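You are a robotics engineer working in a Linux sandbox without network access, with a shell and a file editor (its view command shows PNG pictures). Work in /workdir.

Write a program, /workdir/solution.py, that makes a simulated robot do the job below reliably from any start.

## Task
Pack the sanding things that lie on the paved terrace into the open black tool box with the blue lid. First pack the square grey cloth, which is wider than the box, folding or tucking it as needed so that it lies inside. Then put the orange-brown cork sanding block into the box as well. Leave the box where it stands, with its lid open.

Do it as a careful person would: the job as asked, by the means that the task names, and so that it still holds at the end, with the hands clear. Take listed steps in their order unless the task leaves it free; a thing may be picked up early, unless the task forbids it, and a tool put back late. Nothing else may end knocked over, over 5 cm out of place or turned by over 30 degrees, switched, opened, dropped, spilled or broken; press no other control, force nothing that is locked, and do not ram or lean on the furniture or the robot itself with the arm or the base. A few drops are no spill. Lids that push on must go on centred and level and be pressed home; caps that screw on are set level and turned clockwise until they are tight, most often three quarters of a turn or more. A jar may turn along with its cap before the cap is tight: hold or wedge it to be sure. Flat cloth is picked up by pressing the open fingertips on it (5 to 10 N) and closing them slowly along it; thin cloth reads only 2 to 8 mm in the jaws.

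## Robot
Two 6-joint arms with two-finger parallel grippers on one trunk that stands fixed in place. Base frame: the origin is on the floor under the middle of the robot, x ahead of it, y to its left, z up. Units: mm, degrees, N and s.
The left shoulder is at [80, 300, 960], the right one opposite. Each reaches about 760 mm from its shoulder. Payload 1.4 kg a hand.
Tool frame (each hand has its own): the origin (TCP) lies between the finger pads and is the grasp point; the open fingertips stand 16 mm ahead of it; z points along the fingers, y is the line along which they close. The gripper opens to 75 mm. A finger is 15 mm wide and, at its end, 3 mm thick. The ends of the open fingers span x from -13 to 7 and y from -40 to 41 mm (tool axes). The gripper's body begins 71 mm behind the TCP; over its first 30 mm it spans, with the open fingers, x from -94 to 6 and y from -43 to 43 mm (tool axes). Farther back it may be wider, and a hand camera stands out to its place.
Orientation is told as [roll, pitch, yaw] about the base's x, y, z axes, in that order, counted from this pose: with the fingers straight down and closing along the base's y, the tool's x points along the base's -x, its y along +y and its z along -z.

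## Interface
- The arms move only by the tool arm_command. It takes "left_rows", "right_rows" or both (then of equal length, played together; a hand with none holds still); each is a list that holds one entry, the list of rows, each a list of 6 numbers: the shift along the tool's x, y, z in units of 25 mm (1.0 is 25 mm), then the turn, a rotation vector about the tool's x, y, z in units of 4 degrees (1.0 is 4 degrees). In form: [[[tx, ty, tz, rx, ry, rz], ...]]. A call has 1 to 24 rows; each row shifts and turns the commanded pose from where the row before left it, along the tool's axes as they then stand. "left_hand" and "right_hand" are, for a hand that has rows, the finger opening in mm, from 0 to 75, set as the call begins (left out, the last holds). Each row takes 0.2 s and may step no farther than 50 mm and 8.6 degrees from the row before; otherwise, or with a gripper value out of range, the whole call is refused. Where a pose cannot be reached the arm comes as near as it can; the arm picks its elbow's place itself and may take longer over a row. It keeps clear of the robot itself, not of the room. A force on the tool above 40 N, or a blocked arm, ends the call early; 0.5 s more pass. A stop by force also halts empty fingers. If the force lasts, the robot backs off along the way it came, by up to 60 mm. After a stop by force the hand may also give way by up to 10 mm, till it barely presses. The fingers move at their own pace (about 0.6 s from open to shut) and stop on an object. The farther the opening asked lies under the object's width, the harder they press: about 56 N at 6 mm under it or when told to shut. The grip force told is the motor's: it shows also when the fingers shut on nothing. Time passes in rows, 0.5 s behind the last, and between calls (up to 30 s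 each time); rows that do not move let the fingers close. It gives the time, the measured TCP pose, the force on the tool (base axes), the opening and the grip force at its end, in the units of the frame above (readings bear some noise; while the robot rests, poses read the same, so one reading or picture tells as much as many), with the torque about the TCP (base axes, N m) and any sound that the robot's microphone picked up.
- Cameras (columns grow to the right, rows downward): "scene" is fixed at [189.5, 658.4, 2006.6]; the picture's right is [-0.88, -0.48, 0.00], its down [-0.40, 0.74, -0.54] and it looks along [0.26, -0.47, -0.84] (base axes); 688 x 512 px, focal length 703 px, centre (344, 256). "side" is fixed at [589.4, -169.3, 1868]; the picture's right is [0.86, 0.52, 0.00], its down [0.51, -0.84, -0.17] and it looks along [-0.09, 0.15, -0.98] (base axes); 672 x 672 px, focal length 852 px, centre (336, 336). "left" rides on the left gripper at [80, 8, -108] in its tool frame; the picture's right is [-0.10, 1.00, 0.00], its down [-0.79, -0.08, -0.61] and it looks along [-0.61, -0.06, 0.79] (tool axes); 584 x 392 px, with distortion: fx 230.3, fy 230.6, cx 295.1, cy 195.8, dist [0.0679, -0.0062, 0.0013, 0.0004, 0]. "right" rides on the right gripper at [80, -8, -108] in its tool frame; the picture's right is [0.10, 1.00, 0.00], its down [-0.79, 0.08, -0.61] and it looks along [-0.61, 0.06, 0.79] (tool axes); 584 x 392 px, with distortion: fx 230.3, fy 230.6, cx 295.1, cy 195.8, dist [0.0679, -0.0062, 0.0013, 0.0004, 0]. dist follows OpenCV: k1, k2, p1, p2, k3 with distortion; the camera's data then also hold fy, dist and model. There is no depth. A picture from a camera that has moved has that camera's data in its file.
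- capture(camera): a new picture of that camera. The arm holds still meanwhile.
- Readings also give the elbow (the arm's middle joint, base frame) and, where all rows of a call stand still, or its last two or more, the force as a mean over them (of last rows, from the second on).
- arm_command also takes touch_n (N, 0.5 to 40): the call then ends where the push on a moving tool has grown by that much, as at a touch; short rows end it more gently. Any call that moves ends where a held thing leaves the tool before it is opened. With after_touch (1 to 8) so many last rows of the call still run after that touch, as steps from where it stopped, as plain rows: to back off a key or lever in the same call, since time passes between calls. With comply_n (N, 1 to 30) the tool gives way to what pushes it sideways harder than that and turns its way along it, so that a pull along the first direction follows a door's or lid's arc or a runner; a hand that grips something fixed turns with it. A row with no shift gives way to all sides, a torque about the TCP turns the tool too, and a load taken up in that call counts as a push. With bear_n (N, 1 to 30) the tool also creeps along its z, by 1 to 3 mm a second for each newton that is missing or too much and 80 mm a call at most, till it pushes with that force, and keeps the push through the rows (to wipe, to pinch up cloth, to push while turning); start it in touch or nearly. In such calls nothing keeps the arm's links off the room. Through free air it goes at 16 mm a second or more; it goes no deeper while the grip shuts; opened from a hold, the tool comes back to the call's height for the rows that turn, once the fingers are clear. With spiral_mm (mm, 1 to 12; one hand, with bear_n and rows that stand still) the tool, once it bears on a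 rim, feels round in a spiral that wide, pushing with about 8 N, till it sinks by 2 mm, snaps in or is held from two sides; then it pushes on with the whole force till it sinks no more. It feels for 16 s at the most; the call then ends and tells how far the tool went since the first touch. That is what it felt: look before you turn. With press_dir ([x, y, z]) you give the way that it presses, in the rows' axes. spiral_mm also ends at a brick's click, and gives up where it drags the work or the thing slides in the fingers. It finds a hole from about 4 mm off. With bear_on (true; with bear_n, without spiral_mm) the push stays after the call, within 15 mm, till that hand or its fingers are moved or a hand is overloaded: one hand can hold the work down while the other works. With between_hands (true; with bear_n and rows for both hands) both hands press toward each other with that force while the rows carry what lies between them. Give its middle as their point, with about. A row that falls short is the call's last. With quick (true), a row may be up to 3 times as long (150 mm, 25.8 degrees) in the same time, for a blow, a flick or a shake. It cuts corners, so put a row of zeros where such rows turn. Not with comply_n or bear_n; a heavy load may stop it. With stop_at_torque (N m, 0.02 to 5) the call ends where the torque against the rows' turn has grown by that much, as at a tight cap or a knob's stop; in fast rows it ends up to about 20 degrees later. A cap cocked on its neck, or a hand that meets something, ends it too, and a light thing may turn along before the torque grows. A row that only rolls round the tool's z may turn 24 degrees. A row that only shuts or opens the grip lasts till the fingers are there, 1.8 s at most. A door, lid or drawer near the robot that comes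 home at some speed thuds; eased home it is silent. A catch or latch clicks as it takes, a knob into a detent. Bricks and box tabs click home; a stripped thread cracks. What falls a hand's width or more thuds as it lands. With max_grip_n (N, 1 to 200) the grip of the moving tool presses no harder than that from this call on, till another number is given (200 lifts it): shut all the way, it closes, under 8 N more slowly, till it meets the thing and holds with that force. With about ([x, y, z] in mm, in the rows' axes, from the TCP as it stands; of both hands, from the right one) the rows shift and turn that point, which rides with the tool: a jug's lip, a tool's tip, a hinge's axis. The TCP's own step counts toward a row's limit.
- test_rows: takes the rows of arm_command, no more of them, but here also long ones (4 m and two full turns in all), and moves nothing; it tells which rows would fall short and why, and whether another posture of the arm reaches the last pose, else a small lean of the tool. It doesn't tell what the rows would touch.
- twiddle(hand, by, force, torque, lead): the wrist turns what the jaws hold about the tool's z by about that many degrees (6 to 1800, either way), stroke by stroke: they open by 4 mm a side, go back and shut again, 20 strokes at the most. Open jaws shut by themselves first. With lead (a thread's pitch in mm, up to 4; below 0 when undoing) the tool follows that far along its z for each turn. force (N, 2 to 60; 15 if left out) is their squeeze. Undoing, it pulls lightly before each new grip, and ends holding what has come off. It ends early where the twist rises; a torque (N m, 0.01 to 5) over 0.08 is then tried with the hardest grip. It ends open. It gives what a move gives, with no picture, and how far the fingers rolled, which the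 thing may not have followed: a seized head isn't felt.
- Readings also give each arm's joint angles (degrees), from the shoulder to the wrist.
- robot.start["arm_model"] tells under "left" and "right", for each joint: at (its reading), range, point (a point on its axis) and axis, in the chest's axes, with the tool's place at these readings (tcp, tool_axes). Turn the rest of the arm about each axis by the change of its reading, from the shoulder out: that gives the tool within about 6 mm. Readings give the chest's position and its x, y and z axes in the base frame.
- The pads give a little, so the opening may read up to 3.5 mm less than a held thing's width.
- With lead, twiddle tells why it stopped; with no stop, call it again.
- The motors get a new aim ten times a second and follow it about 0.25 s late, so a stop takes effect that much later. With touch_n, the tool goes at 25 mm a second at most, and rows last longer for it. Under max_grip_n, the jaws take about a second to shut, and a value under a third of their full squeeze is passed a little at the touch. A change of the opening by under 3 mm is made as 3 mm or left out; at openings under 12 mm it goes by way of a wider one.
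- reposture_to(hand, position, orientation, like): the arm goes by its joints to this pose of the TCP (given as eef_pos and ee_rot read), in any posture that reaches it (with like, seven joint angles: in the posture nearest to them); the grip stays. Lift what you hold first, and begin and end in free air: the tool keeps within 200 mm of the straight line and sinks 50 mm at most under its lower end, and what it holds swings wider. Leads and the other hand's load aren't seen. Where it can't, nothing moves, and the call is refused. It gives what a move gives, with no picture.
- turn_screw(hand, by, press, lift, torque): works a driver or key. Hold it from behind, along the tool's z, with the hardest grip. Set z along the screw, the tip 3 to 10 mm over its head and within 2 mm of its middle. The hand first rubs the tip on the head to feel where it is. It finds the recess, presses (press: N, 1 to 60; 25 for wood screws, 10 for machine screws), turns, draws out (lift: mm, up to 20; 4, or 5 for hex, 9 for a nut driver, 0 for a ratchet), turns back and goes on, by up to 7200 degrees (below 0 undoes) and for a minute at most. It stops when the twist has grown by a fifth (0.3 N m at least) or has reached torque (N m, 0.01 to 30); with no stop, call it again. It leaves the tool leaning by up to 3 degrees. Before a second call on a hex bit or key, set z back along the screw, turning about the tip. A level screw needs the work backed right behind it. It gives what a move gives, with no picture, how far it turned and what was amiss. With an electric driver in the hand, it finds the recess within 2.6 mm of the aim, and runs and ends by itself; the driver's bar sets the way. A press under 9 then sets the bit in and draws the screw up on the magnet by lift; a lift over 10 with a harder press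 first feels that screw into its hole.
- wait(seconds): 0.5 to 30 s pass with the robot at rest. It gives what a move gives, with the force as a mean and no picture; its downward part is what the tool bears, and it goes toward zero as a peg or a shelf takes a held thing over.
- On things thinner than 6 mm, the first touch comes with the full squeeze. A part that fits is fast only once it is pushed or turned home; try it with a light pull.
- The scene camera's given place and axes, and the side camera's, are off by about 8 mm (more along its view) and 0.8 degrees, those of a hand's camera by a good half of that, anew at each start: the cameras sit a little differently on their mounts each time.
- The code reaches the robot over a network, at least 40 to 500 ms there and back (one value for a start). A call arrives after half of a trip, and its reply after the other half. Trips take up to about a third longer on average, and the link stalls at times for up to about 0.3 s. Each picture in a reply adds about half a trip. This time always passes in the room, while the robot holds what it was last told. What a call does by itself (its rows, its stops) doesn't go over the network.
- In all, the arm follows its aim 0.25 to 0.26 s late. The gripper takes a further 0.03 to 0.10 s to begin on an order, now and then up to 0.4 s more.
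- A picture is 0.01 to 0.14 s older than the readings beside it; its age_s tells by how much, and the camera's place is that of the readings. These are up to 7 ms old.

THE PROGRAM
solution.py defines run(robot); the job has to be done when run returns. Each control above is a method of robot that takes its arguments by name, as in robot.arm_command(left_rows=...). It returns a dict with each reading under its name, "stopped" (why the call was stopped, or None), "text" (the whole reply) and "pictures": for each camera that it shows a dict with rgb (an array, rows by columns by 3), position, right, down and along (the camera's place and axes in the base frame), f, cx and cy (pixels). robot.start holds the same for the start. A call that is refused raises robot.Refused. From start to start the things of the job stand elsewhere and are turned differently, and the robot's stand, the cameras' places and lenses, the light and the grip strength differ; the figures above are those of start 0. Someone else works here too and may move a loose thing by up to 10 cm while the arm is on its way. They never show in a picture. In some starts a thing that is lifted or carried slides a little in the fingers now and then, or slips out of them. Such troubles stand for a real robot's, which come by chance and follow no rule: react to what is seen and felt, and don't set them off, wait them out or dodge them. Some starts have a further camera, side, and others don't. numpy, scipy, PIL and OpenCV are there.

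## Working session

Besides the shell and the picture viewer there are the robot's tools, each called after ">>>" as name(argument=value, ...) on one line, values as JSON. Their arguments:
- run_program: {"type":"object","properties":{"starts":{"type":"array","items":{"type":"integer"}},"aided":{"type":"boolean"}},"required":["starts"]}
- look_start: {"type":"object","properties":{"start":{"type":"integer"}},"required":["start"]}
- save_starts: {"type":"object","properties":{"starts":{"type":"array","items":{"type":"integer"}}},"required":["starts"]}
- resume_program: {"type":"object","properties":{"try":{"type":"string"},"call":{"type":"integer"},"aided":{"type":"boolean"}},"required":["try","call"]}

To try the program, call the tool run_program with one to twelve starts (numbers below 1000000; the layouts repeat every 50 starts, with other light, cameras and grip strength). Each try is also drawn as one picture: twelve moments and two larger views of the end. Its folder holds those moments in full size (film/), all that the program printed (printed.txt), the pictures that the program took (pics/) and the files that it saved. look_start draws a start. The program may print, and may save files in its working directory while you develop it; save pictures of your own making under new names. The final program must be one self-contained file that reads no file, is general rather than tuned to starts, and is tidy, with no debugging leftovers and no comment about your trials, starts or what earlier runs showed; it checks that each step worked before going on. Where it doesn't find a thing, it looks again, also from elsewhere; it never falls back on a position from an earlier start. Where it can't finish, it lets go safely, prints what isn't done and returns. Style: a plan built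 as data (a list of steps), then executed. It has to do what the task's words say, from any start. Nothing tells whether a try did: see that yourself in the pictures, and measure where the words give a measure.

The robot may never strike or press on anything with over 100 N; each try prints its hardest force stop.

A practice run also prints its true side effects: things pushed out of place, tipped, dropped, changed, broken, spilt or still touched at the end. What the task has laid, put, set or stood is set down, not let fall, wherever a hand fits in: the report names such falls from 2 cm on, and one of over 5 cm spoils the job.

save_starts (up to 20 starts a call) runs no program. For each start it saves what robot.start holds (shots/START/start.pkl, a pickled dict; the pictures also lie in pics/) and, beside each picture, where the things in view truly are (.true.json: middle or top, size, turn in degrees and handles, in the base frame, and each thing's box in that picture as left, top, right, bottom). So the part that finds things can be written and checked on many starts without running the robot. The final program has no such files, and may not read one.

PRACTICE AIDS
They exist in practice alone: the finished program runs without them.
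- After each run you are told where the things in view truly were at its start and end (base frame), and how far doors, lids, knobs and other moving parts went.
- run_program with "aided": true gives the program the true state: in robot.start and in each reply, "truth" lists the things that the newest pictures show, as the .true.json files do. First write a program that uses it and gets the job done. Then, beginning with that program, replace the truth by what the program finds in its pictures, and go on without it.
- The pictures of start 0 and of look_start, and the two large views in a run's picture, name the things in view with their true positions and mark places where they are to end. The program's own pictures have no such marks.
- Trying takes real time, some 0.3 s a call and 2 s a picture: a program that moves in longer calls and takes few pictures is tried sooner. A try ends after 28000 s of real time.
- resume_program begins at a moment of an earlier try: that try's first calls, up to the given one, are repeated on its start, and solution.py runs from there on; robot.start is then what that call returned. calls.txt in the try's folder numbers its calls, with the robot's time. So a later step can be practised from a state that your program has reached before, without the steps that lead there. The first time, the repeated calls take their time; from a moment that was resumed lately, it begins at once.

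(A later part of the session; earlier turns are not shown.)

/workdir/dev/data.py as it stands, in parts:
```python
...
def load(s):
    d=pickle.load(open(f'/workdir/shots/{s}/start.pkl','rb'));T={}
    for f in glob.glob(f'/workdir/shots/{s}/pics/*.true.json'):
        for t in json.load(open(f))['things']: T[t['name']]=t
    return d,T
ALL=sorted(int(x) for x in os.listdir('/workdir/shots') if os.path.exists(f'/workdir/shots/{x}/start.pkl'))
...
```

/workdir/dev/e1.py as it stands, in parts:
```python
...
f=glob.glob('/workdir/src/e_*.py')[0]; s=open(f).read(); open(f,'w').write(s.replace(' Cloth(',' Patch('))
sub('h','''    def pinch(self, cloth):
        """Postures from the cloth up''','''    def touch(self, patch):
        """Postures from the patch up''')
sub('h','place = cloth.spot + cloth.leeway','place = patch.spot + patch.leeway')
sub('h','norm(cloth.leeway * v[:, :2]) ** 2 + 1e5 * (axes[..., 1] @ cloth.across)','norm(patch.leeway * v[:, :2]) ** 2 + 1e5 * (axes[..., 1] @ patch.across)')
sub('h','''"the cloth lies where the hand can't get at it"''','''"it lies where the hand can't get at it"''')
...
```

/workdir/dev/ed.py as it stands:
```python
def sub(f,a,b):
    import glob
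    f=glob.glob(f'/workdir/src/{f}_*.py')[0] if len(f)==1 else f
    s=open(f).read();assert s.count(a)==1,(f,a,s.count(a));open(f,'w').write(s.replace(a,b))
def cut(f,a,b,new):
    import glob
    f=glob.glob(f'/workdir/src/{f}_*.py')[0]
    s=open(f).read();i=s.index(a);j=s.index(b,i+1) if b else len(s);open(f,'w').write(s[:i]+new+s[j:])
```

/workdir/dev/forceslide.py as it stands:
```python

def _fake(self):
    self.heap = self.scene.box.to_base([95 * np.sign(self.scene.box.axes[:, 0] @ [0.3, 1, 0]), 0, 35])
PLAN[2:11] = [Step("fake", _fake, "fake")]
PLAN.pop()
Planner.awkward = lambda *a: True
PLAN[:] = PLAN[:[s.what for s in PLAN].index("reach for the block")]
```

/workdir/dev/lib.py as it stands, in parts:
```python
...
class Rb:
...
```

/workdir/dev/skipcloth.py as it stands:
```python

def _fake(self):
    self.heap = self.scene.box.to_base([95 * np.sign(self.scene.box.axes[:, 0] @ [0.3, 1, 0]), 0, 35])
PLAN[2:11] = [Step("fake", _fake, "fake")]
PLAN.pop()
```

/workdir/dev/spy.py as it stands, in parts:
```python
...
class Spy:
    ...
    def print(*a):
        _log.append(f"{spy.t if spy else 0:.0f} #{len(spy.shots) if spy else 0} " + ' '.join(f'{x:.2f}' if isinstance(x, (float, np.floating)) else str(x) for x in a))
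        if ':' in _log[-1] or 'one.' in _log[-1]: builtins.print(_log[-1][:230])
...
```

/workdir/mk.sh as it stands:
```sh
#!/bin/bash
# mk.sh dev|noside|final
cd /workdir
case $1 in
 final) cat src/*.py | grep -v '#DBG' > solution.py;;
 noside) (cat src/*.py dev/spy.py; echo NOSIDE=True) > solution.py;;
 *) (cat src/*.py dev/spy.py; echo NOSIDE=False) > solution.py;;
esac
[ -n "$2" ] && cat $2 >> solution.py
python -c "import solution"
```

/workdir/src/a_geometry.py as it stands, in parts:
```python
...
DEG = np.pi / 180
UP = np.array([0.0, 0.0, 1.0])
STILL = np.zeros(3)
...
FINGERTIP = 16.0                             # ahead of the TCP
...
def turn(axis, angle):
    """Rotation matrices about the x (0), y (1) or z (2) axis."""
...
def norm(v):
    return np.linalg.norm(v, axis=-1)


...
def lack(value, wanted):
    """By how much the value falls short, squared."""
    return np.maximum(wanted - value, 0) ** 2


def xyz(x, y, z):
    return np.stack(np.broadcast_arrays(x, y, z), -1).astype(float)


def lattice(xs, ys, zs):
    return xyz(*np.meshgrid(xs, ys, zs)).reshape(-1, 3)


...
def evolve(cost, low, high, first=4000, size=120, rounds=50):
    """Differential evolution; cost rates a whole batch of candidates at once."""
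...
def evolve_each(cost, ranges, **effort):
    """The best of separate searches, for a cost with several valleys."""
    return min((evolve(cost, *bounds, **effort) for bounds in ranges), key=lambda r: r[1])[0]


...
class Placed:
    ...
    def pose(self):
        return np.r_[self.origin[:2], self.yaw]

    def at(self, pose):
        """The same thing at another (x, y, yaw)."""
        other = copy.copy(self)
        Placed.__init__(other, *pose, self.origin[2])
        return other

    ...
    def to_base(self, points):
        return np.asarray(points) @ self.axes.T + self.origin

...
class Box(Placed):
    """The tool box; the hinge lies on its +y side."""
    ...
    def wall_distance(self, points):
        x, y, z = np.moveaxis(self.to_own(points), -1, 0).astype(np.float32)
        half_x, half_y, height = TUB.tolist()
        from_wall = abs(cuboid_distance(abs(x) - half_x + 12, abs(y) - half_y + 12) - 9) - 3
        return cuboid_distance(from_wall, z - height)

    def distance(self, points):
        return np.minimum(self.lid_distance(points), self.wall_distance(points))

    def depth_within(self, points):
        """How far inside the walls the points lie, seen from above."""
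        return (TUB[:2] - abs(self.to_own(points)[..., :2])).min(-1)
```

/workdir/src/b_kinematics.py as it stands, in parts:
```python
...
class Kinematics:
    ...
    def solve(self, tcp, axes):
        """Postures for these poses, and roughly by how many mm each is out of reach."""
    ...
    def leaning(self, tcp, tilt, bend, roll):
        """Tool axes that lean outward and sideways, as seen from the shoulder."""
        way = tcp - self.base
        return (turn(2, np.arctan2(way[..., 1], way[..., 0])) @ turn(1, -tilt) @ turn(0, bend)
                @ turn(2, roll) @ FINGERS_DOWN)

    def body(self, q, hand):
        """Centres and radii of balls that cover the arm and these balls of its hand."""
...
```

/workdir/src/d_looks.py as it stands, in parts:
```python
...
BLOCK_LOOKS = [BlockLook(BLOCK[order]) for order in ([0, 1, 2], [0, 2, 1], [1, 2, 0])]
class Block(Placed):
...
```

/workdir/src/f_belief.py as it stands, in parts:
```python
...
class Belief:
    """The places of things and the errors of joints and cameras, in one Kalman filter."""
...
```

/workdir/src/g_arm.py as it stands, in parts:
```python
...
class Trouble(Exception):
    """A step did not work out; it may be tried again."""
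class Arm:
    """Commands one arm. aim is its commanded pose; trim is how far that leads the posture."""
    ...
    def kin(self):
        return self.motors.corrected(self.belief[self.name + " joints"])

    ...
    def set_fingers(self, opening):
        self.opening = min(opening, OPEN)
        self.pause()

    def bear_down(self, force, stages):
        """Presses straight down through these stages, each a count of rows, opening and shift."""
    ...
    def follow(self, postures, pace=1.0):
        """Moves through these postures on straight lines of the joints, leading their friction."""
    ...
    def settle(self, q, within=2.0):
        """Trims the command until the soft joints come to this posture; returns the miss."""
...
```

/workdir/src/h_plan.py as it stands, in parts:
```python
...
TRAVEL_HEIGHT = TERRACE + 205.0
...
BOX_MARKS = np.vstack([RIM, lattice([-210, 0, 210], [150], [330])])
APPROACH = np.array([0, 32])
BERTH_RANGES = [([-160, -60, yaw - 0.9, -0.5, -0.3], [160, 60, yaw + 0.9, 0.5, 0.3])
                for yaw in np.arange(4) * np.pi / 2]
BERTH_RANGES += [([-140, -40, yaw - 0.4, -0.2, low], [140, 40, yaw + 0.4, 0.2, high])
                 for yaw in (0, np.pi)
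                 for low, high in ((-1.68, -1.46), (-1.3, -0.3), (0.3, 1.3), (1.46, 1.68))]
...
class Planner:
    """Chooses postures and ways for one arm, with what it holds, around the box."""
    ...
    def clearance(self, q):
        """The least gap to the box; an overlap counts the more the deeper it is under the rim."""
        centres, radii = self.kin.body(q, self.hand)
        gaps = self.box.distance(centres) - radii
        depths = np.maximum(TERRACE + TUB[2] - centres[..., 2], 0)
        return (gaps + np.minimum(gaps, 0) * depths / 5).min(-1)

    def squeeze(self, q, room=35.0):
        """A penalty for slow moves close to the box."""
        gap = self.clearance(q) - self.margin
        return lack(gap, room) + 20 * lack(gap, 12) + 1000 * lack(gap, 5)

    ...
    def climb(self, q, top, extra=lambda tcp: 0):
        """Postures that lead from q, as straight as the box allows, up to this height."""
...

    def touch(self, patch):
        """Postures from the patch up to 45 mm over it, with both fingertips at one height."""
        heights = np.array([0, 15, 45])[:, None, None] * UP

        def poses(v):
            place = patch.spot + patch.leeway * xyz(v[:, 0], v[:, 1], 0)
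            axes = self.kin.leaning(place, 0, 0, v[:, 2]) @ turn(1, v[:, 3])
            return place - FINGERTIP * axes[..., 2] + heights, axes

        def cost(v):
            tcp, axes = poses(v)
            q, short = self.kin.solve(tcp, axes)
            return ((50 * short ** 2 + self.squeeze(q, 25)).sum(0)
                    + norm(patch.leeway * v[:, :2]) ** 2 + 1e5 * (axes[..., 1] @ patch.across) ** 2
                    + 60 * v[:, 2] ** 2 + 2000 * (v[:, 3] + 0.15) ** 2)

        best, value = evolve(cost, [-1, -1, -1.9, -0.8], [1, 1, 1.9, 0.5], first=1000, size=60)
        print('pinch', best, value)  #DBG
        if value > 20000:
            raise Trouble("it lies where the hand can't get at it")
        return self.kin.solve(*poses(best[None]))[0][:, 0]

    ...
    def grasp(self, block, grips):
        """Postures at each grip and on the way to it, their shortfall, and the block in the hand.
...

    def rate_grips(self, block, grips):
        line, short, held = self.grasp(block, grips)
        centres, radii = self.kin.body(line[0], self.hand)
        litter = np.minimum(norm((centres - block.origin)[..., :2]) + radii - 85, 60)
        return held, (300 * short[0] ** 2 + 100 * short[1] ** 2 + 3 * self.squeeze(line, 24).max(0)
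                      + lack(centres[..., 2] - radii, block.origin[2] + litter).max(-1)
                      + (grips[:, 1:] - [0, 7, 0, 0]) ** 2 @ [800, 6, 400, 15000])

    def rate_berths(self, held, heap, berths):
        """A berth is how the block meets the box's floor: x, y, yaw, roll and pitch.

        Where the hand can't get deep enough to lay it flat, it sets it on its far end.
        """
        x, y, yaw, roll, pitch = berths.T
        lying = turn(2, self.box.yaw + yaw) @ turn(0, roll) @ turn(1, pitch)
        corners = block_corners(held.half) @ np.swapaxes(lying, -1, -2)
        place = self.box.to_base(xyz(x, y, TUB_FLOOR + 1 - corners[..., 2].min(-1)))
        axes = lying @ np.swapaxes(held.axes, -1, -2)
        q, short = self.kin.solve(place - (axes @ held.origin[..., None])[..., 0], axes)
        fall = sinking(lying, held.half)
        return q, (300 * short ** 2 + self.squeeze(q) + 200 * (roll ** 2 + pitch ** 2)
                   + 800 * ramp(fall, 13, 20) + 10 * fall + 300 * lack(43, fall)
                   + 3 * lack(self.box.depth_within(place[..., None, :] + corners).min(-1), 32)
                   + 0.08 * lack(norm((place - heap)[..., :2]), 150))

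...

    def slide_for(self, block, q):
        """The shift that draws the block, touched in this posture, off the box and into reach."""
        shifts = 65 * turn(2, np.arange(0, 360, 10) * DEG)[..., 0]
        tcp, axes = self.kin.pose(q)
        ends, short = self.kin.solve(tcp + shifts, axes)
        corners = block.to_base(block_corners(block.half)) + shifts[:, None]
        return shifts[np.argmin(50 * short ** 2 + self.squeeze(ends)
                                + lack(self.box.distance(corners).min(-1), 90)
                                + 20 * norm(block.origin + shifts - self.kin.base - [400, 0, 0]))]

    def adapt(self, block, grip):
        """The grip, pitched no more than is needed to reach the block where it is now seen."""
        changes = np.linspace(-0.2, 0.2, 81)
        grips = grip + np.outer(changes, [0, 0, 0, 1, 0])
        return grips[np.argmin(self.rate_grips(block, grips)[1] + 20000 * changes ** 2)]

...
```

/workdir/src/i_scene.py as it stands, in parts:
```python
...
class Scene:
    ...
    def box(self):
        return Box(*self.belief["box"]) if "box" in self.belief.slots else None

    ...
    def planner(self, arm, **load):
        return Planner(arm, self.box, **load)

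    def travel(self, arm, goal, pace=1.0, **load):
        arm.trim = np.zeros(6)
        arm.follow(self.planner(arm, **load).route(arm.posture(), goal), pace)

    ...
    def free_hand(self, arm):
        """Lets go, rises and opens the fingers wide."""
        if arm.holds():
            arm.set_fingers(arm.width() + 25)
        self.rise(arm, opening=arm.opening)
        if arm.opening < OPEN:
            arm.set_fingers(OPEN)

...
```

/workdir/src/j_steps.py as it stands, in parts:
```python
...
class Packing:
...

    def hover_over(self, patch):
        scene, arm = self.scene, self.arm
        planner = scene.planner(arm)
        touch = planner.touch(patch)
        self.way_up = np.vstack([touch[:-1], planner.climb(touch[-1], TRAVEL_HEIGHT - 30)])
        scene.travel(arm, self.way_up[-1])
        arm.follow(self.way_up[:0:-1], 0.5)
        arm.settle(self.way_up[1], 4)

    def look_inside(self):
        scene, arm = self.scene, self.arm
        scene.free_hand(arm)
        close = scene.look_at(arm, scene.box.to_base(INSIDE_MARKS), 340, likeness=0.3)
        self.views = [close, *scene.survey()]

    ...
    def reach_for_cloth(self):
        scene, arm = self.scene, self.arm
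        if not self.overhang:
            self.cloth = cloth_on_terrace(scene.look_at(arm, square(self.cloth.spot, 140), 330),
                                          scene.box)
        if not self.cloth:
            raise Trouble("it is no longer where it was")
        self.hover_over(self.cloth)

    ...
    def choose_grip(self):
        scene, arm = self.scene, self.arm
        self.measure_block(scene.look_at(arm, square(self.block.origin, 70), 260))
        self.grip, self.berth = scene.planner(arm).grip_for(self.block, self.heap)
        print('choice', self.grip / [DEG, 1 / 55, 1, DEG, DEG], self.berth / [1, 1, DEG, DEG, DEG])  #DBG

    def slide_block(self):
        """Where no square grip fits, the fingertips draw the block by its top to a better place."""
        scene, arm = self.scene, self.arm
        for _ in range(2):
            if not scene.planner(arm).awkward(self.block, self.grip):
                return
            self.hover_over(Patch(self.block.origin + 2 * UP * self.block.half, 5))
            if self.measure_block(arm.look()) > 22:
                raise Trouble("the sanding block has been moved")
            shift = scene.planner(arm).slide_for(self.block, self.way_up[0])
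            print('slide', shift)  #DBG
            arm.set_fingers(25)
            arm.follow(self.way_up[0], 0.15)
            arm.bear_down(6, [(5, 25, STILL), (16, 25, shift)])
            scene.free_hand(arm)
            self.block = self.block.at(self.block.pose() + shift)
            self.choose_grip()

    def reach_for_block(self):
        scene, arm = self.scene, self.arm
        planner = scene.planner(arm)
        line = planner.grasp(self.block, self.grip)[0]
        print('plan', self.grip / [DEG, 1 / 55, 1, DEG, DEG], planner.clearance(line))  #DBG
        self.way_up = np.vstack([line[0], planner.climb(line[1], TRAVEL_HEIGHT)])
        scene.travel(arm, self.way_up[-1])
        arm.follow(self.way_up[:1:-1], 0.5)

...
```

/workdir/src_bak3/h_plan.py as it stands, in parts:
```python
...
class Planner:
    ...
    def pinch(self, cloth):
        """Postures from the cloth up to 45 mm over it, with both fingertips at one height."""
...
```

```bash
cd /workdir && for s in 5 8 32 33; do echo == $s; grep -v -E "look [0-9]|settle" runs/023_start$s/log.txt | sed -n '5,42p' | cut -c1-110; done
```

```text
== 5
47 #8 block [ 626.2 -332.9   82.2] [ 1.5  4.2  2.  -0.4 -0.1 -0.7]
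47 #8 choice [  0.   -8.2   6.7 -29.1 -11.2] [97.2 15.6 16.3  7.4  0. ]
47 #8 pinch [-0.9 -1.  -0.  -0.4] 395.63
72 #8       TRUE sanding block [ 666. -291.  815.   81.] 
72 #8       TRUE sanding block [ 692. -264.  815.   80.] 
72 #9 block [ 696. -259.   82.] [ 3.1  5.2  1.  -0.2 -0.1 -1.5]
72 #9 Could not slide the block into easy reach: the sanding block has been moved
90 #13 block [ 694.6 -259.    81.8] [-1.6  2.1  0.8 -0.2 -0.1  0. ]
90 #13 choice [  0.  -41.2   6.  -43.1 -11.5] [103.8  25.   19.4   5.3  11. ]
90 #13 pinch [ 1.  -1.   0.6 -0.8] 1541508.74
90 #13 Could not slide the block into easy reach: it lies where the hand can't get at it
120 #17 block [ 694.8 -259.2   81.8] [-0.2  3.   0.7 -0.2 -0.1 -0.4]
120 #17 choice [  0.  -41.2   6.  -42.8 -11.5] [103.5  24.7  19.3   5.3  11. ]
120 #17 pinch [ 1.  -1.   0.6 -0.8] 1482142.58
120 #17 Could not slide the block into easy reach: it lies where the hand can't get at it
149 #21 block [ 694.4 -259.6   82. ] [-1.3  1.2  0.5 -0.2 -0.1  0.1]
149 #21 choice [  0.  -41.2   6.  -42.4 -11.5] [51.2  6.  90.  -0.  14.2]
149 #21 pinch [ 1.  -1.   0.6 -0.8] 1515613.03
149 #21 Could not slide the block into easy reach: it lies where the hand can't get at it
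177 #25 block [ 695.3 -258.9   82.8] [ 0.3  2.8  0.6 -0.2 -0.1 -0.4]
177 #25 choice [  0.  -41.2   6.  -42.4 -11.5] [103.5  24.9  19.2   5.2  11. ]
177 #25 pinch [ 1.  -1.   0.6 -0.8] 1430698.83
177 #25 Could not slide the block into easy reach: it lies where the hand can't get at it
196 #25 Not done: slide the block into easy reach
196 #25 end
== 8
53 #8 block [ 548.8 -259.3  129.7] [ 0.7  1.4  1.6 -0.1  0.1 -0. ]
53 #8 choice [180.  -23.    6.4   5.3  -7.2] [-18.4  30.  202.7  11.1  83.7]
53 #8 pinch [ 0.  -0.  -0.  -0.2] 0.00
75 #9 block [ 548.7 -256.7  129.1] [-0.   1.5  3.1 -0.1  0.2  0.1]
75 #9 slide [-49.8 -41.8   0. ]
82 #9    bear [ 547.4 -259.6  846.6] 24.60 [6.9, 0.2, 6.3] None
86 #9       TRUE sanding block [ 535. -280.  815.  -51.] 
86 #9    bear [ 528.1 -283.8  846.4] 24.50 [5.5, 3.2, 8.0] None
94 #10 block [ 536.7 -280.9  128.9] [ 1.4  0.9  0.9 -0.1  0.1 -0.3]
94 #10 choice [180.   10.9   9.3 -19.4  -4.2] [-110.8  -20.9  180.    -0.    14.2]
94 #10 pinch [-0.   0.   0.  -0.2] 0.00
113 #11 block [ 534.3 -276.4  128.7] [ 0.1  0.8  1.7 -0.1  0.1 -0.1]
113 #11 slide [-61.1 -22.2   0. ]
120 #11    bear [ 535.  -281.3  847.4] 24.80 [0.0, 0.2, 6.7] None
124 #11       TRUE sanding block [ 523. -288.  815.  -52.] 
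124 #11    bear [ 515.6 -292.5  846.8] 24.60 [8.0, 3.0, 8.4] None
132 #12 block [ 524.6 -288.7  128.7] [ 0.9  1.1  0.6 -0.1  0.1 -0.1]
132 #12 choice [180.   13.4   9.7 -19.1  -2.4] [-109.9  -19.7  180.    -0.8   13.6]
132 #12 Done: the cloth and the sanding block lie in the tool box.
132 #12 end
== 32
44 #8 block [ 573.  -245.9   -5.5] [-1.   0.1  1.2 -0.  -0.1  0.2]
44 #8 choice [  0.    4.1   6.9 -10.6   8.3] [63.4 25.3  5.  17.4  0. ]
44 #8 pinch [-0.2 -0.9  1.3 -0.5] 402.11
71 #9 block [ 571.6 -241.6   -3.7] [ 0.  -0.9  0.7  0.1  0.  -0. ]
71 #9 slide [-32.5 -56.3   0. ]
77 #9    bear [ 571.  -258.5  845.9] 25.10 [8.7, -1.4, 4.9] None
81 #9       TRUE sanding block [ 564. -271.  815.   -4.] 
81 #9    bear [ 559.  -291.   845.3] 25.10 [5.4, 3.1, 7.9] None
92 #10 block [ 564.2 -273.6   -4.4] [-1.  -0.4  0.5  0.  -0.1 -0. ]
92 #10 choice [ 0.  -1.9  6.9 -7.9  0. ] [67.2 22.   4.3 15.8  0. ]
92 #10 pinch [-0.1 -0.   0.  -0.2] 2.73
109 #11 block [ 565.6 -271.5   -3.9] [-1.1 -0.   3.   0.  -0.1 -0. ]
109 #11 slide [-61.1 -22.2   0. ]
115 #11    bear [ 560.8 -274.2  847.7] 25.10 [1.1, 0.4, 3.7] None
119 #11       TRUE sanding block [ 552. -279.  815.   -4.] 
119 #11    bear [ 541.7 -284.2  846.6] 25.10 [6.5, 2.4, 6.8] None
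127 #12 block [ 552.4 -283.3   -4.1] [-1.2  0.   0.4  0.  -0.1 -0.1]
127 #12 choice [ 0.  -1.6  6.9 -5.   0. ] [64.6 19.5  3.5 14.2  0. ]
127 #12 Done: the cloth and the sanding block lie in the tool box.
127 #12 end
== 33
53 #8 block [ 631.3 -281.1   42.9] [-0.4  1.4  1.5 -0.2 -0.1  0.1]
53 #8 choice [  0.  -10.1  10.2 -26.4  -2.8] [-110.4  -30.9    0.    -5.8  -10.7]
53 #8 pinch [-0.3 -0.  -0.  -0.4] 105.80
74 #9 block [ 632.9 -277.1   43.3] [ 0.6 -0.2  0.2 -0.   0.  -0. ]
74 #9 slide [-56.3 -32.5   0. ]
80 #9    bear [ 623.2 -281.8  845.6] 24.90 [9.7, -0.5, 5.9] None
84 #9       TRUE sanding block [ 629. -283.  815. -137.] 
84 #9    bear [ 611.2 -293.4  843.4] 24.50 [7.0, 2.0, 6.1] None
92 #10 block [ 628.1 -287.6   43.1] [-1.6  1.1  0.8 -0.1 -0.1  0. ]
92 #10 choice [  0.  -10.   10.2 -26.5  -2.8] [-110.4  -30.9   -0.    -5.8  -10.7]
92 #10 pinch [-0.3 -0.  -0.  -0.4] 95.20
110 #11 block [ 625.2 -282.6   43.4] [-0.   0.3  0.4 -0.  -0.  -0.1]
110 #11 slide [-61.1 -22.2   0. ]
115 #11    bear [ 621.1 -287.8  845.7] 24.50 [10.4, -0.5, 6.8] None
119 #11       TRUE sanding block [ 624. -286.  815. -137.] 
119 #11    bear [ 606.6 -295.8  843.5] 24.50 [10.2, 0.7, 5.8] None
127 #12 block [ 624.  -289.7   43.3] [-0.8  1.3  0.6 -0.1 -0.1 -0.1]
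127 #12 choice [  0.  -10.   10.2 -26.6  -2.8] [-110.4  -30.9   -0.    -5.8  -10.7]
127 #12 Done: the cloth and the sanding block lie in the tool box.
127 #12 end
```

```bash
cd /workdir && grep -n bear runs/023_start33/calls.txt | cut -c1-400; tail -5 runs/023_start33/calls.txt | cut -c1-200; ls runs/023_start5/pics | tail -12
```

```text
42 120.0 s reposture_to
43 123.0 s arm_command
44 124.8 s arm_command
45 127.0 s arm_command
46 127.1 s capture
058_right.json
058_right.png
061_right.json
061_right.png
065_side.json
065_side.png
066_scene.json
066_scene.png
068_right.json
068_right.png
070_right.json
070_right.png
```

View /workdir/runs/023_start5/film.png

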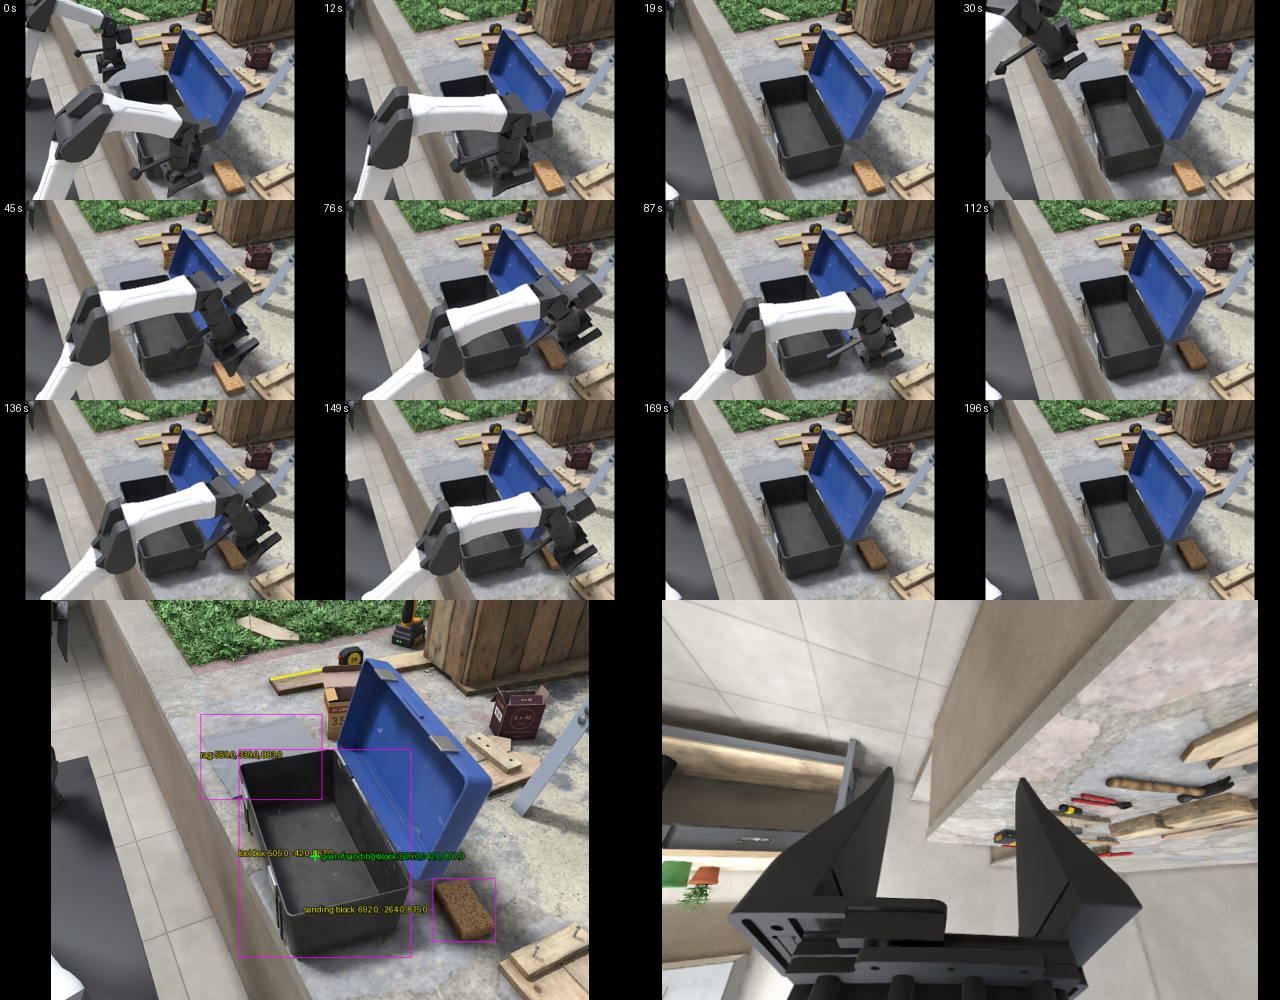

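```bash
cd /workdir && sed -n '24,34p' runs/023_start33/calls.txt; cp solution.py /tmp/sol_dev.py; cat > solution.py <<'EOF'
import numpy as np
from scipy.spatial.transform import Rotation as R
np.set_printoptions(precision=1, suppress=True)
def run(robot):
    r = robot.start
    def show(r):
        print(r['time'], r['right_eef_pos'], r['right_ee_rot'], r['right_ft_force'], [l for l in r['text'].split('\n') if not l.startswith(('left_', 'right_', 'chest', 'time'))], [t['centre'] for t in r.get('truth') or [] if t['name'] == 'sanding block'])
    show(r)
    A = R.from_euler('xyz', r['right_ee_rot'], degrees=True).as_matrix() @ np.diag([-1, 1, -1.])
    row = np.r_[np.array([-56, -32, 0]) @ A / 25 / 16, 0, 0, 0].tolist()
    for n, f in ((16, 3), (8, 3), (8, 1.5)):
        show(robot.arm_command(right_rows=[[row] * n], bear_n=f, press_dir=(-A[2]).tolist()))
    show(robot.arm_command(right_rows=[[np.r_[A[2] * 0.3, 0, 0, 0].tolist()] * 5]))
EOF
```

```text
24 74.4 s arm_command
25 74.5 s capture
26 77.3 s arm_command
27 78.5 s arm_command
28 80.2 s arm_command
29 84.0 s arm_command
30 84.9 s reposture_to
31 87.8 s arm_command
32 89.7 s arm_command
33 91.6 s arm_command
34 91.7 s capture
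```

>>> resume_program(try="023_start33", call=27, aided=true)

```text
start 33: the program ran to its end; ended at 89 s after 4 calls; force stops 0; side effects: sanding block is still touched; picture: runs/024_start33/film.png
truly, at the start (base frame, mm): rag middle [609.0, 389.0, 803.0], its own corners [[747.0, 524.0, 803.0], [483.0, 528.0, 804.0], [476.0, 261.0, 803.0], [740.0, 258.0, 804.0]], 100% lying open; tool box middle [607.0, 37.0, 861.0], turned 83.0 degrees; sanding block middle [632.0, -278.0, 815.0], turned -137.0 degrees; tool box lid middle [434.0, 57.0, 1017.0], turned to 105.0 degrees (shut 0.0, open 105.0); started screw middle [770.0, -353.0, 845.0], turned -90.0 degrees; short batten middle [813.0, -353.0, 827.0], turned 0.0 degrees; pointed picket middle [769.0, -516.0, 809.0], turned -90.0 degrees
truly, at the end (base frame, mm): rag middle [609.0, 389.0, 803.0], its own corners [[747.0, 524.0, 803.0], [483.0, 528.0, 804.0], [476.0, 261.0, 803.0], [740.0, 258.0, 804.0]], 100% lying open; tool box middle [607.0, 37.0, 861.0], turned 83.0 degrees; sanding block middle [532.0, -332.0, 815.0], turned -140.0 degrees; started screw middle [770.0, -353.0, 845.0], turned -90.0 degrees; short batten middle [813.0, -353.0, 827.0], turned 0.0 degrees; pointed picket middle [769.0, -516.0, 809.0], turned -90.0 degrees; started screw middle [858.0, -353.0, 845.0], turned -90.0 degrees; pointed picket middle [858.0, -516.0, 809.0], turned -90.0 degrees; tool box lid middle [434.0, 57.0, 1017.0], turned to 105.0 degrees (shut 0.0, open 105.0)
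truly, parts that move: tool box lid turns from 0 (shut) to 105 (open) degrees: 105 at the start, 105 to 105 on the way, 105 at the end
78.5 [626.1, -282.9, 857.3] [3.5, -26.2, -1.9] [9.6, -0.5, 1.9] ["right joints allow a turn about the tool's z of: [110.0, -120.0]"] [[632.0, -278.0, 815.0]]
82.4 [603.0, -305.0, 857.2] [4.6, -34.6, -1.5] [9.7, 1.6, 4.2] ["right joints allow a turn about the tool's z of: [120.0, -120.0]"] [[617.0, -294.0, 815.0]]
84.6 [582.0, -321.7, 856.9] [4.3, -36.1, -1.2] [5.5, 2.3, 4.9] ["right joints allow a turn about the tool's z of: [120.0, -120.0]"] [[598.0, -309.0, 815.0]]
86.8 [554.8, -340.4, 856.8] [3.9, -36.1, -1.1] [5.7, 2.0, 4.4] ["right joints allow a turn about the tool's z of: [120.0, -110.0]"] [[571.0, -328.0, 815.0]]
88.5 [520.2, -342.6, 856.9] [4.0, -27.7, -1.8] [-1.8, -0.6, -2.6] ["right joints allow a turn about the tool's z of: [120.0, -110.0]"] [[533.0, -332.0, 815.0]]
```

```bash
cd /workdir && cp src_bak3/e_cloth.py src/ && cd dev && cat > e2.py <<'EOF'
from ed import *
sub('h','''    def touch(self, patch):
        """Postures from the patch up''','''    def pinch(self, cloth):
        """Postures from the cloth up''')
sub('h','place = patch.spot + patch.leeway','place = cloth.spot + cloth.leeway')
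sub('h','norm(patch.leeway * v[:, :2]) ** 2 + 1e5 * (axes[..., 1] @ patch.across)','norm(cloth.leeway * v[:, :2]) ** 2 + 1e5 * (axes[..., 1] @ cloth.across)')
sub('h','''        heights = np.array([0, 15, 45])[:, None, None] * UP

''','\n')
sub('h','axes[..., 2] + heights, axes','axes[..., 2] + HOVER, axes')
sub('h','APPROACH = np.array([0, 32])\n','''APPROACH = np.array([0, 32])
HOVER = np.array([0, 15, 45])[:, None, None] * UP
STROKE = 100.0                               # of the hand, to slide the block
FOLLOWING = 0.6                              # the share of it that the soft wrist passes on
''')
cut('h','    def slide_for(','    def adapt(','''    def slide(self, block):
        """Postures from the block's top upward, and the stroke that draws it free and nearer."""
        outline = block.to_base(lattice(np.linspace(-1, 1, 5), [-1, 1], [2]) * block.half)
        shares = np.array([0.3, 0.65, 1])[:, None, None]

        def motion(v):
            spot = block.to_base(xyz(v[:, 0], v[:, 1], 2) * block.half)
            axes, stroke = self.kin.leaning(spot, *v[:, 2:5].T), STROKE * turn(2, v[:, 5])[..., 0]
            tcp = spot - FINGERTIP * axes[..., 2]
            way = np.vstack([tcp + HOVER, tcp + shares * stroke])
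            return *self.kin.solve(way, axes), stroke

        def cost(v):
            q, short, stroke = motion(v)
            passed = outline + (FOLLOWING * shares * stroke)[..., None, :]
            return ((50 * short ** 2 + self.squeeze(q, 25)).sum(0) + self.scraping(q[0], block)
                    + lack(self.box.distance(passed).min(-1), 90).mean(0)
                    + 20 * norm((block.origin + stroke - self.kin.base)[:, :2] - [380, 0])
                    + v[:, :5] ** 2 @ [600, 3000, 600, 1000, 60])

        best, value = evolve(cost, [-0.7, -0.4, -0.3, -0.9, -1.9, 0],
                             [0.7, 0.4, 1.1, 0.9, 1.9, 2 * np.pi], first=1500, size=60, rounds=80)
        print('slide', best / [1 / 55, 1 / 31, DEG, DEG, DEG, DEG], value)  #DBG
        q, short, stroke = motion(best[None])
        feasible = short.max() < 5 and self.clearance(q).min() > 0
        return (q[:len(HOVER), 0], stroke[0]) if feasible else None

''')
cut('h','    def rate_grips(','    def rate_berths(','''    def scraping(self, q, block):
        """A penalty for coming low over the ground, the more so the farther from the block."""
        centres, radii = self.kin.body(q, self.hand)
        litter = np.minimum(norm((centres - block.origin)[..., :2]) + radii - 85, 60)
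        return lack(centres[..., 2] - radii, block.origin[2] + litter).max(-1)

    def rate_grips(self, block, grips):
        line, short, held = self.grasp(block, grips)
        return held, (300 * short[0] ** 2 + 100 * short[1] ** 2 + 3 * self.squeeze(line, 24).max(0)
                      + self.scraping(line[0], block)
                      + (grips[:, 1:] - [0, 7, 0, 0]) ** 2 @ [800, 6, 400, 15000])

''')
cut('j','    def hover_over(','    def look_inside(','''    def hover(self, postures):
        """Goes down these postures, lowest first, till the fingertips are about to touch."""
        scene, arm = self.scene, self.arm
        above = scene.planner(arm, opening=arm.opening).climb(postures[-1], TRAVEL_HEIGHT - 30)
        self.way_up = np.vstack([postures[:-1], above])
        scene.travel(arm, self.way_up[-1])
        arm.follow(self.way_up[:0:-1], 0.5)
        arm.settle(self.way_up[1], 4)

''')
sub('j','self.hover_over(self.cloth)','self.hover(scene.planner(arm).pinch(self.cloth))')
cut('j','        for _ in range(2):\n            if not scene.planner(arm).awkward','    def reach_for_block','''        for _ in range(3):
            awkward = scene.planner(arm).awkward(self.block, self.grip)
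            slide = awkward and scene.planner(arm, opening=0).slide(self.block)
            if not slide:
                return
            postures, stroke = slide
            arm.set_fingers(0)
            self.hover(postures)
            arm.follow(postures[0], 0.15)
            arm.bear_down(3, [(5, 0, STILL)])
            if arm.pose()[0][2] < arm.kin.pose(postures[0])[0][2] - 12:
                raise Trouble("the sanding block is not under the fingertips")
            arm.bear_down(3, [(3, 0, STILL), (24, 0, stroke)])
            scene.free_hand(arm)
            self.block = self.block.at(self.block.pose() + FOLLOWING * stroke)
            self.choose_grip()

''')
EOF
python e2.py; cd ..; ./mk.sh dev dev/forceslide.py; cp solution.py /tmp/force.py; ./mk.sh; cd dev; cat > t_moved.py <<'EOF'
from lib import *
import solution,builtins
solution.print=lambda *a:None
rng=np.random.default_rng(int(sys.argv[1]));out=[]
for s in ALL:
    d,T=load(s);b=T['tool box'];box=Box(*b['centre'][:2],b['yaw']*DEG);r=Rb();r.start=d;R=Arm(r,'right',Belief());k=T['sanding block'];P=Planner(R,box);P0=Planner(R,box,opening=0)
    for i in range(3):
        a=rng.uniform(0,2*np.pi);blk=Block(*(k['centre'][:2]+rng.uniform(60,100)*np.array([np.cos(a),np.sin(a)])),(k['yaw']+rng.normal(0,5))*DEG,800,BLOCK_LOOKS[0])
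        pts=blk.to_base(lattice(np.linspace(-55,55,12),[-31,0,31],[15]));gap=box.wall_distance(pts).min()+4
        if gap<0 or box.depth_within(pts).max()>4: continue
        p0=blk.pose();n=0;nf=False
        while True:
            g=evolve_each(lambda v:P.rate_grips(blk,v)[1],[([w,-.75,6,-.85,-.2],[w,.75,14,.6,.2]) for w in(0,np.pi)],first=500,size=40,rounds=40)
            if n==3 or not P.awkward(blk,g): break
            sl=P0.slide(blk)
            if not sl: nf=True;break
            blk=blk.at(blk.pose()+.55*sl[1]);n+=1
        line,sh,_=P.grasp(blk,g);out.append((s,i,gap,P.clearance(line).min(),sh.max(),n,nf))
        if n>1 or nf: builtins.print(s,p0/[1,1,DEG],blk.pose()/[1,1,DEG],'gap %.0f clear %.0f short %.0f lean %.0f'%(gap,P.clearance(line).min(),sh.max(),g[-1]/DEG),n,nf,flush=True)
o=np.array(out);builtins.print(len(o),np.bincount(o[:,5].astype(int)),o[:,6].sum(),((o[:,3]<-3)|(o[:,4]>4)).sum())
EOF
(OMP_NUM_THREADS=1 timeout 560 python t_moved.py 1 > /tmp/m1.txt 2>&1 & OMP_NUM_THREADS=1 timeout 560 python t_moved.py 2 > /tmp/m2.txt 2>&1; wait); cat /tmp/m1.txt /tmp/m2.txt
```

```text
slide [ -2.4  -0.2  21.7   0.    0.1 213.3] 3008.420222773592
slide [  0.4   0.4  33.   -0.   -0.2 158.8] 3161.23042771857
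slide [  0.2   0.3  21.8  -0.   -0.1 169.6] 2333.656892210554
5 [ 661.  -412.1   82.6] [ 555.6 -382.3   82.6] gap 125 clear 29 short 0 lean -0 2 False
slide [-34.2   0.3  38.4  24.6 -46.9 273.6] 6230.903004544707
slide [-11.5   0.3  29.9   8.8 -32.  248.6] 5109.990997314771
slide [ -0.5   0.3  27.   -0.   -0.2 208.3] 3843.56875706687
5 [ 657.  -247.    78.5] [ 592.  -379.2   78.5] gap 53 clear 24 short 0 lean -5 3 False
slide [ -3.4  -0.3  30.1   0.    0.  175.8] 2517.4291078989086
slide [ -2.7   0.4   4.7   6.7  -9.5 231.4] 4108.012633233689
slide [ -2.7   0.6   2.6   8.3 -10.4 246.4] 3476.9554128775785
slide [  7.9  -0.   39.4  -0.3 -20.1 219. ] 5170.043085543339
slide [  2.9   0.3  29.2  -0.   -0.  213.7] 3187.3801158296883
slide [ -2.7  -0.3  30.    0.    0.  203.3] 2958.0914343119516
slide [ -1.9  -0.2  19.5   0.    0.  190.3] 1627.3569021157818
24 [ 658.2 -282.6  -59.7] [ 553.6 -314.2  -59.7] gap 69 clear 38 short 0 lean 0 2 False
slide [  3.1   0.4  33.2   0.1   2.1 189.3] 3833.927026286303
slide [  4.3  -0.   22.1   0.4  -7.3 221.5] 3390.123704660943
slide [  4.6  -0.4  29.    4.7 -31.3 263.7] 6812.180956067667
slide [ -1.8  -0.3  27.5   0.    0.3 214.3] 3526.385629393272
30 [ 651.5 -232.1  -68.3] [ 600.  -317.8  -68.3] gap 8 clear 23 short 0 lean 2 2 False
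slide [  8.1   0.   30.5   2.8 -37.8 264.6] 8656.832683870469
slide [  5.5   0.7  16.4   5.3 -83.2 244.4] 6501.169241689762
slide [ -1.    0.3  23.8  -0.   -0.1 179.9] 1802.3046538950703
123 [108  11   3   1] 0.0 0
slide [ 19.7  -0.9  32.6  12.  -50.1 210.9] 2612.290028983601
slide [-13.2   0.3  33.3  10.7 -32.4 245.1] 5166.747926705261
slide [  0.1   0.4  29.   -0.   -0.  211.9] 4060.0315606125278
slide [  0.3   0.2  20.   -0.   -0.  180.9] 2513.470381482821
5 [ 673.6 -296.6   86.2] [ 548.8 -376.4   86.2] gap 73 clear 24 short 0 lean -0 3 False
slide [ -0.4  -0.    0.4   0.6  -8.6 247. ] 1675.3205479100752
slide [ -3.9  -0.3  14.4   4.4 -21.6 225.7] 4814.323266938164
slide [ -3.1  -0.4   0.5   5.9 -14.  205.9] 4035.1702749651645
slide [ -0.1   0.3  23.8   0.    0.1 153.8] 2067.960920435651
slide [ -1.2   0.3   2.5   4.3 -19.  273.7] 1708.9780560082797
slide [ -1.5   0.6   5.2   8.5 -19.9 270.1] 1891.2789353523863
slide [  0.2   0.3  26.1  -0.    0.  207.3] 2498.4877670679557
slide [  1.1   0.4  33.   -0.1  -4.7 234.8] 5243.687026617071
slide [  1.2   0.3  25.4   0.    0.  202.3] 2269.7159321034856
20 [ 665.3 -210.6  108.6] [ 582.7 -276.4  108.6] gap 27 clear 35 short 0 lean -0 2 False
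slide [  2.7   0.4  33.3   0.   -0.1 214.4] 3666.6639045779702
slide [ -2.9  -0.3  30.2   0.    0.1 204.5] 3028.6082041595178
slide [ -2.   -0.2  19.8  -0.    0.  190.7] 1666.8464035509307
24 [ 659.3 -281.1  -58.6] [ 555.2 -314.1  -58.6] gap 67 clear 38 short 0 lean 0 2 False
slide [ -3.9  -0.4  36.9  -0.1  -2.  197.9] 3489.249514036703
slide [ -2.8  -0.3  26.   -0.   -0.1 190. ] 2219.9069201846846
24 [ 691.9 -285.6  -56.4] [ 585.4 -312.1  -56.4] gap 78 clear 24 short 0 lean 1 2 False
slide [  1.    0.3  25.5  -0.   -1.1 229.1] 5762.72080350511
slide [  1.1   0.2  18.8  -0.   -0.1 190.5] 2857.1064917893937
25 [ 635.2 -328.3  100. ] [ 545.1 -380.   100. ] gap 17 clear 29 short 0 lean -0 2 False
slide [ -0.2   0.3  24.3   1.5 -13.4 235.4] 6542.316258208842
slide [  1.4   0.2  18.6  -0.   -0.1 196.2] 3109.6462626717043
25 [ 630.2 -320.3  106.6] [ 546.1 -380.9  106.6] gap 7 clear 32 short 0 lean -0 2 False
slide [ -2.6  -0.3  27.3  -0.   -0.6 238.7] 5857.611041192036
slide [ -2.3  -0.2  21.    0.    0.2 199. ] 2293.3753495722704
30 [ 643.9 -254.8  -55.7] [ 563.3 -319.7  -55.7] gap 20 clear 44 short 0 lean 0 2 False
slide [  0.5  -0.7   2.7   9.3 -35.7 232.7] 2096.5880097414633
slide [  2.7  -0.1  13.7   0.3 -12.9 233.9] 4459.353140539885
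slide [  4.4   0.4   6.4   6.4 -25.4 238. ] 5054.917908410954
slide [ -0.5  -0.2  15.3   1.4  -4.  236.8] 5431.047758907211
slide [  3.6  -0.6  10.    7.6 -25.8 229.8] 4295.608161451227
slide [  2.2  -0.9   7.3  12.8 -37.7 239.3] 4577.104384205862
slide [ -0.8  -0.    4.4   1.2  -5.6 219.4] 2101.550894196628
slide [ -8.3  -0.7  22.3  10.9 -33.7 243.6] 5103.129989857118
129 [105  17   6   1] 0.0 0
```

```bash
cd /workdir && ./mk.sh dev dev/skipcloth.py
```

```text
(no output)
```

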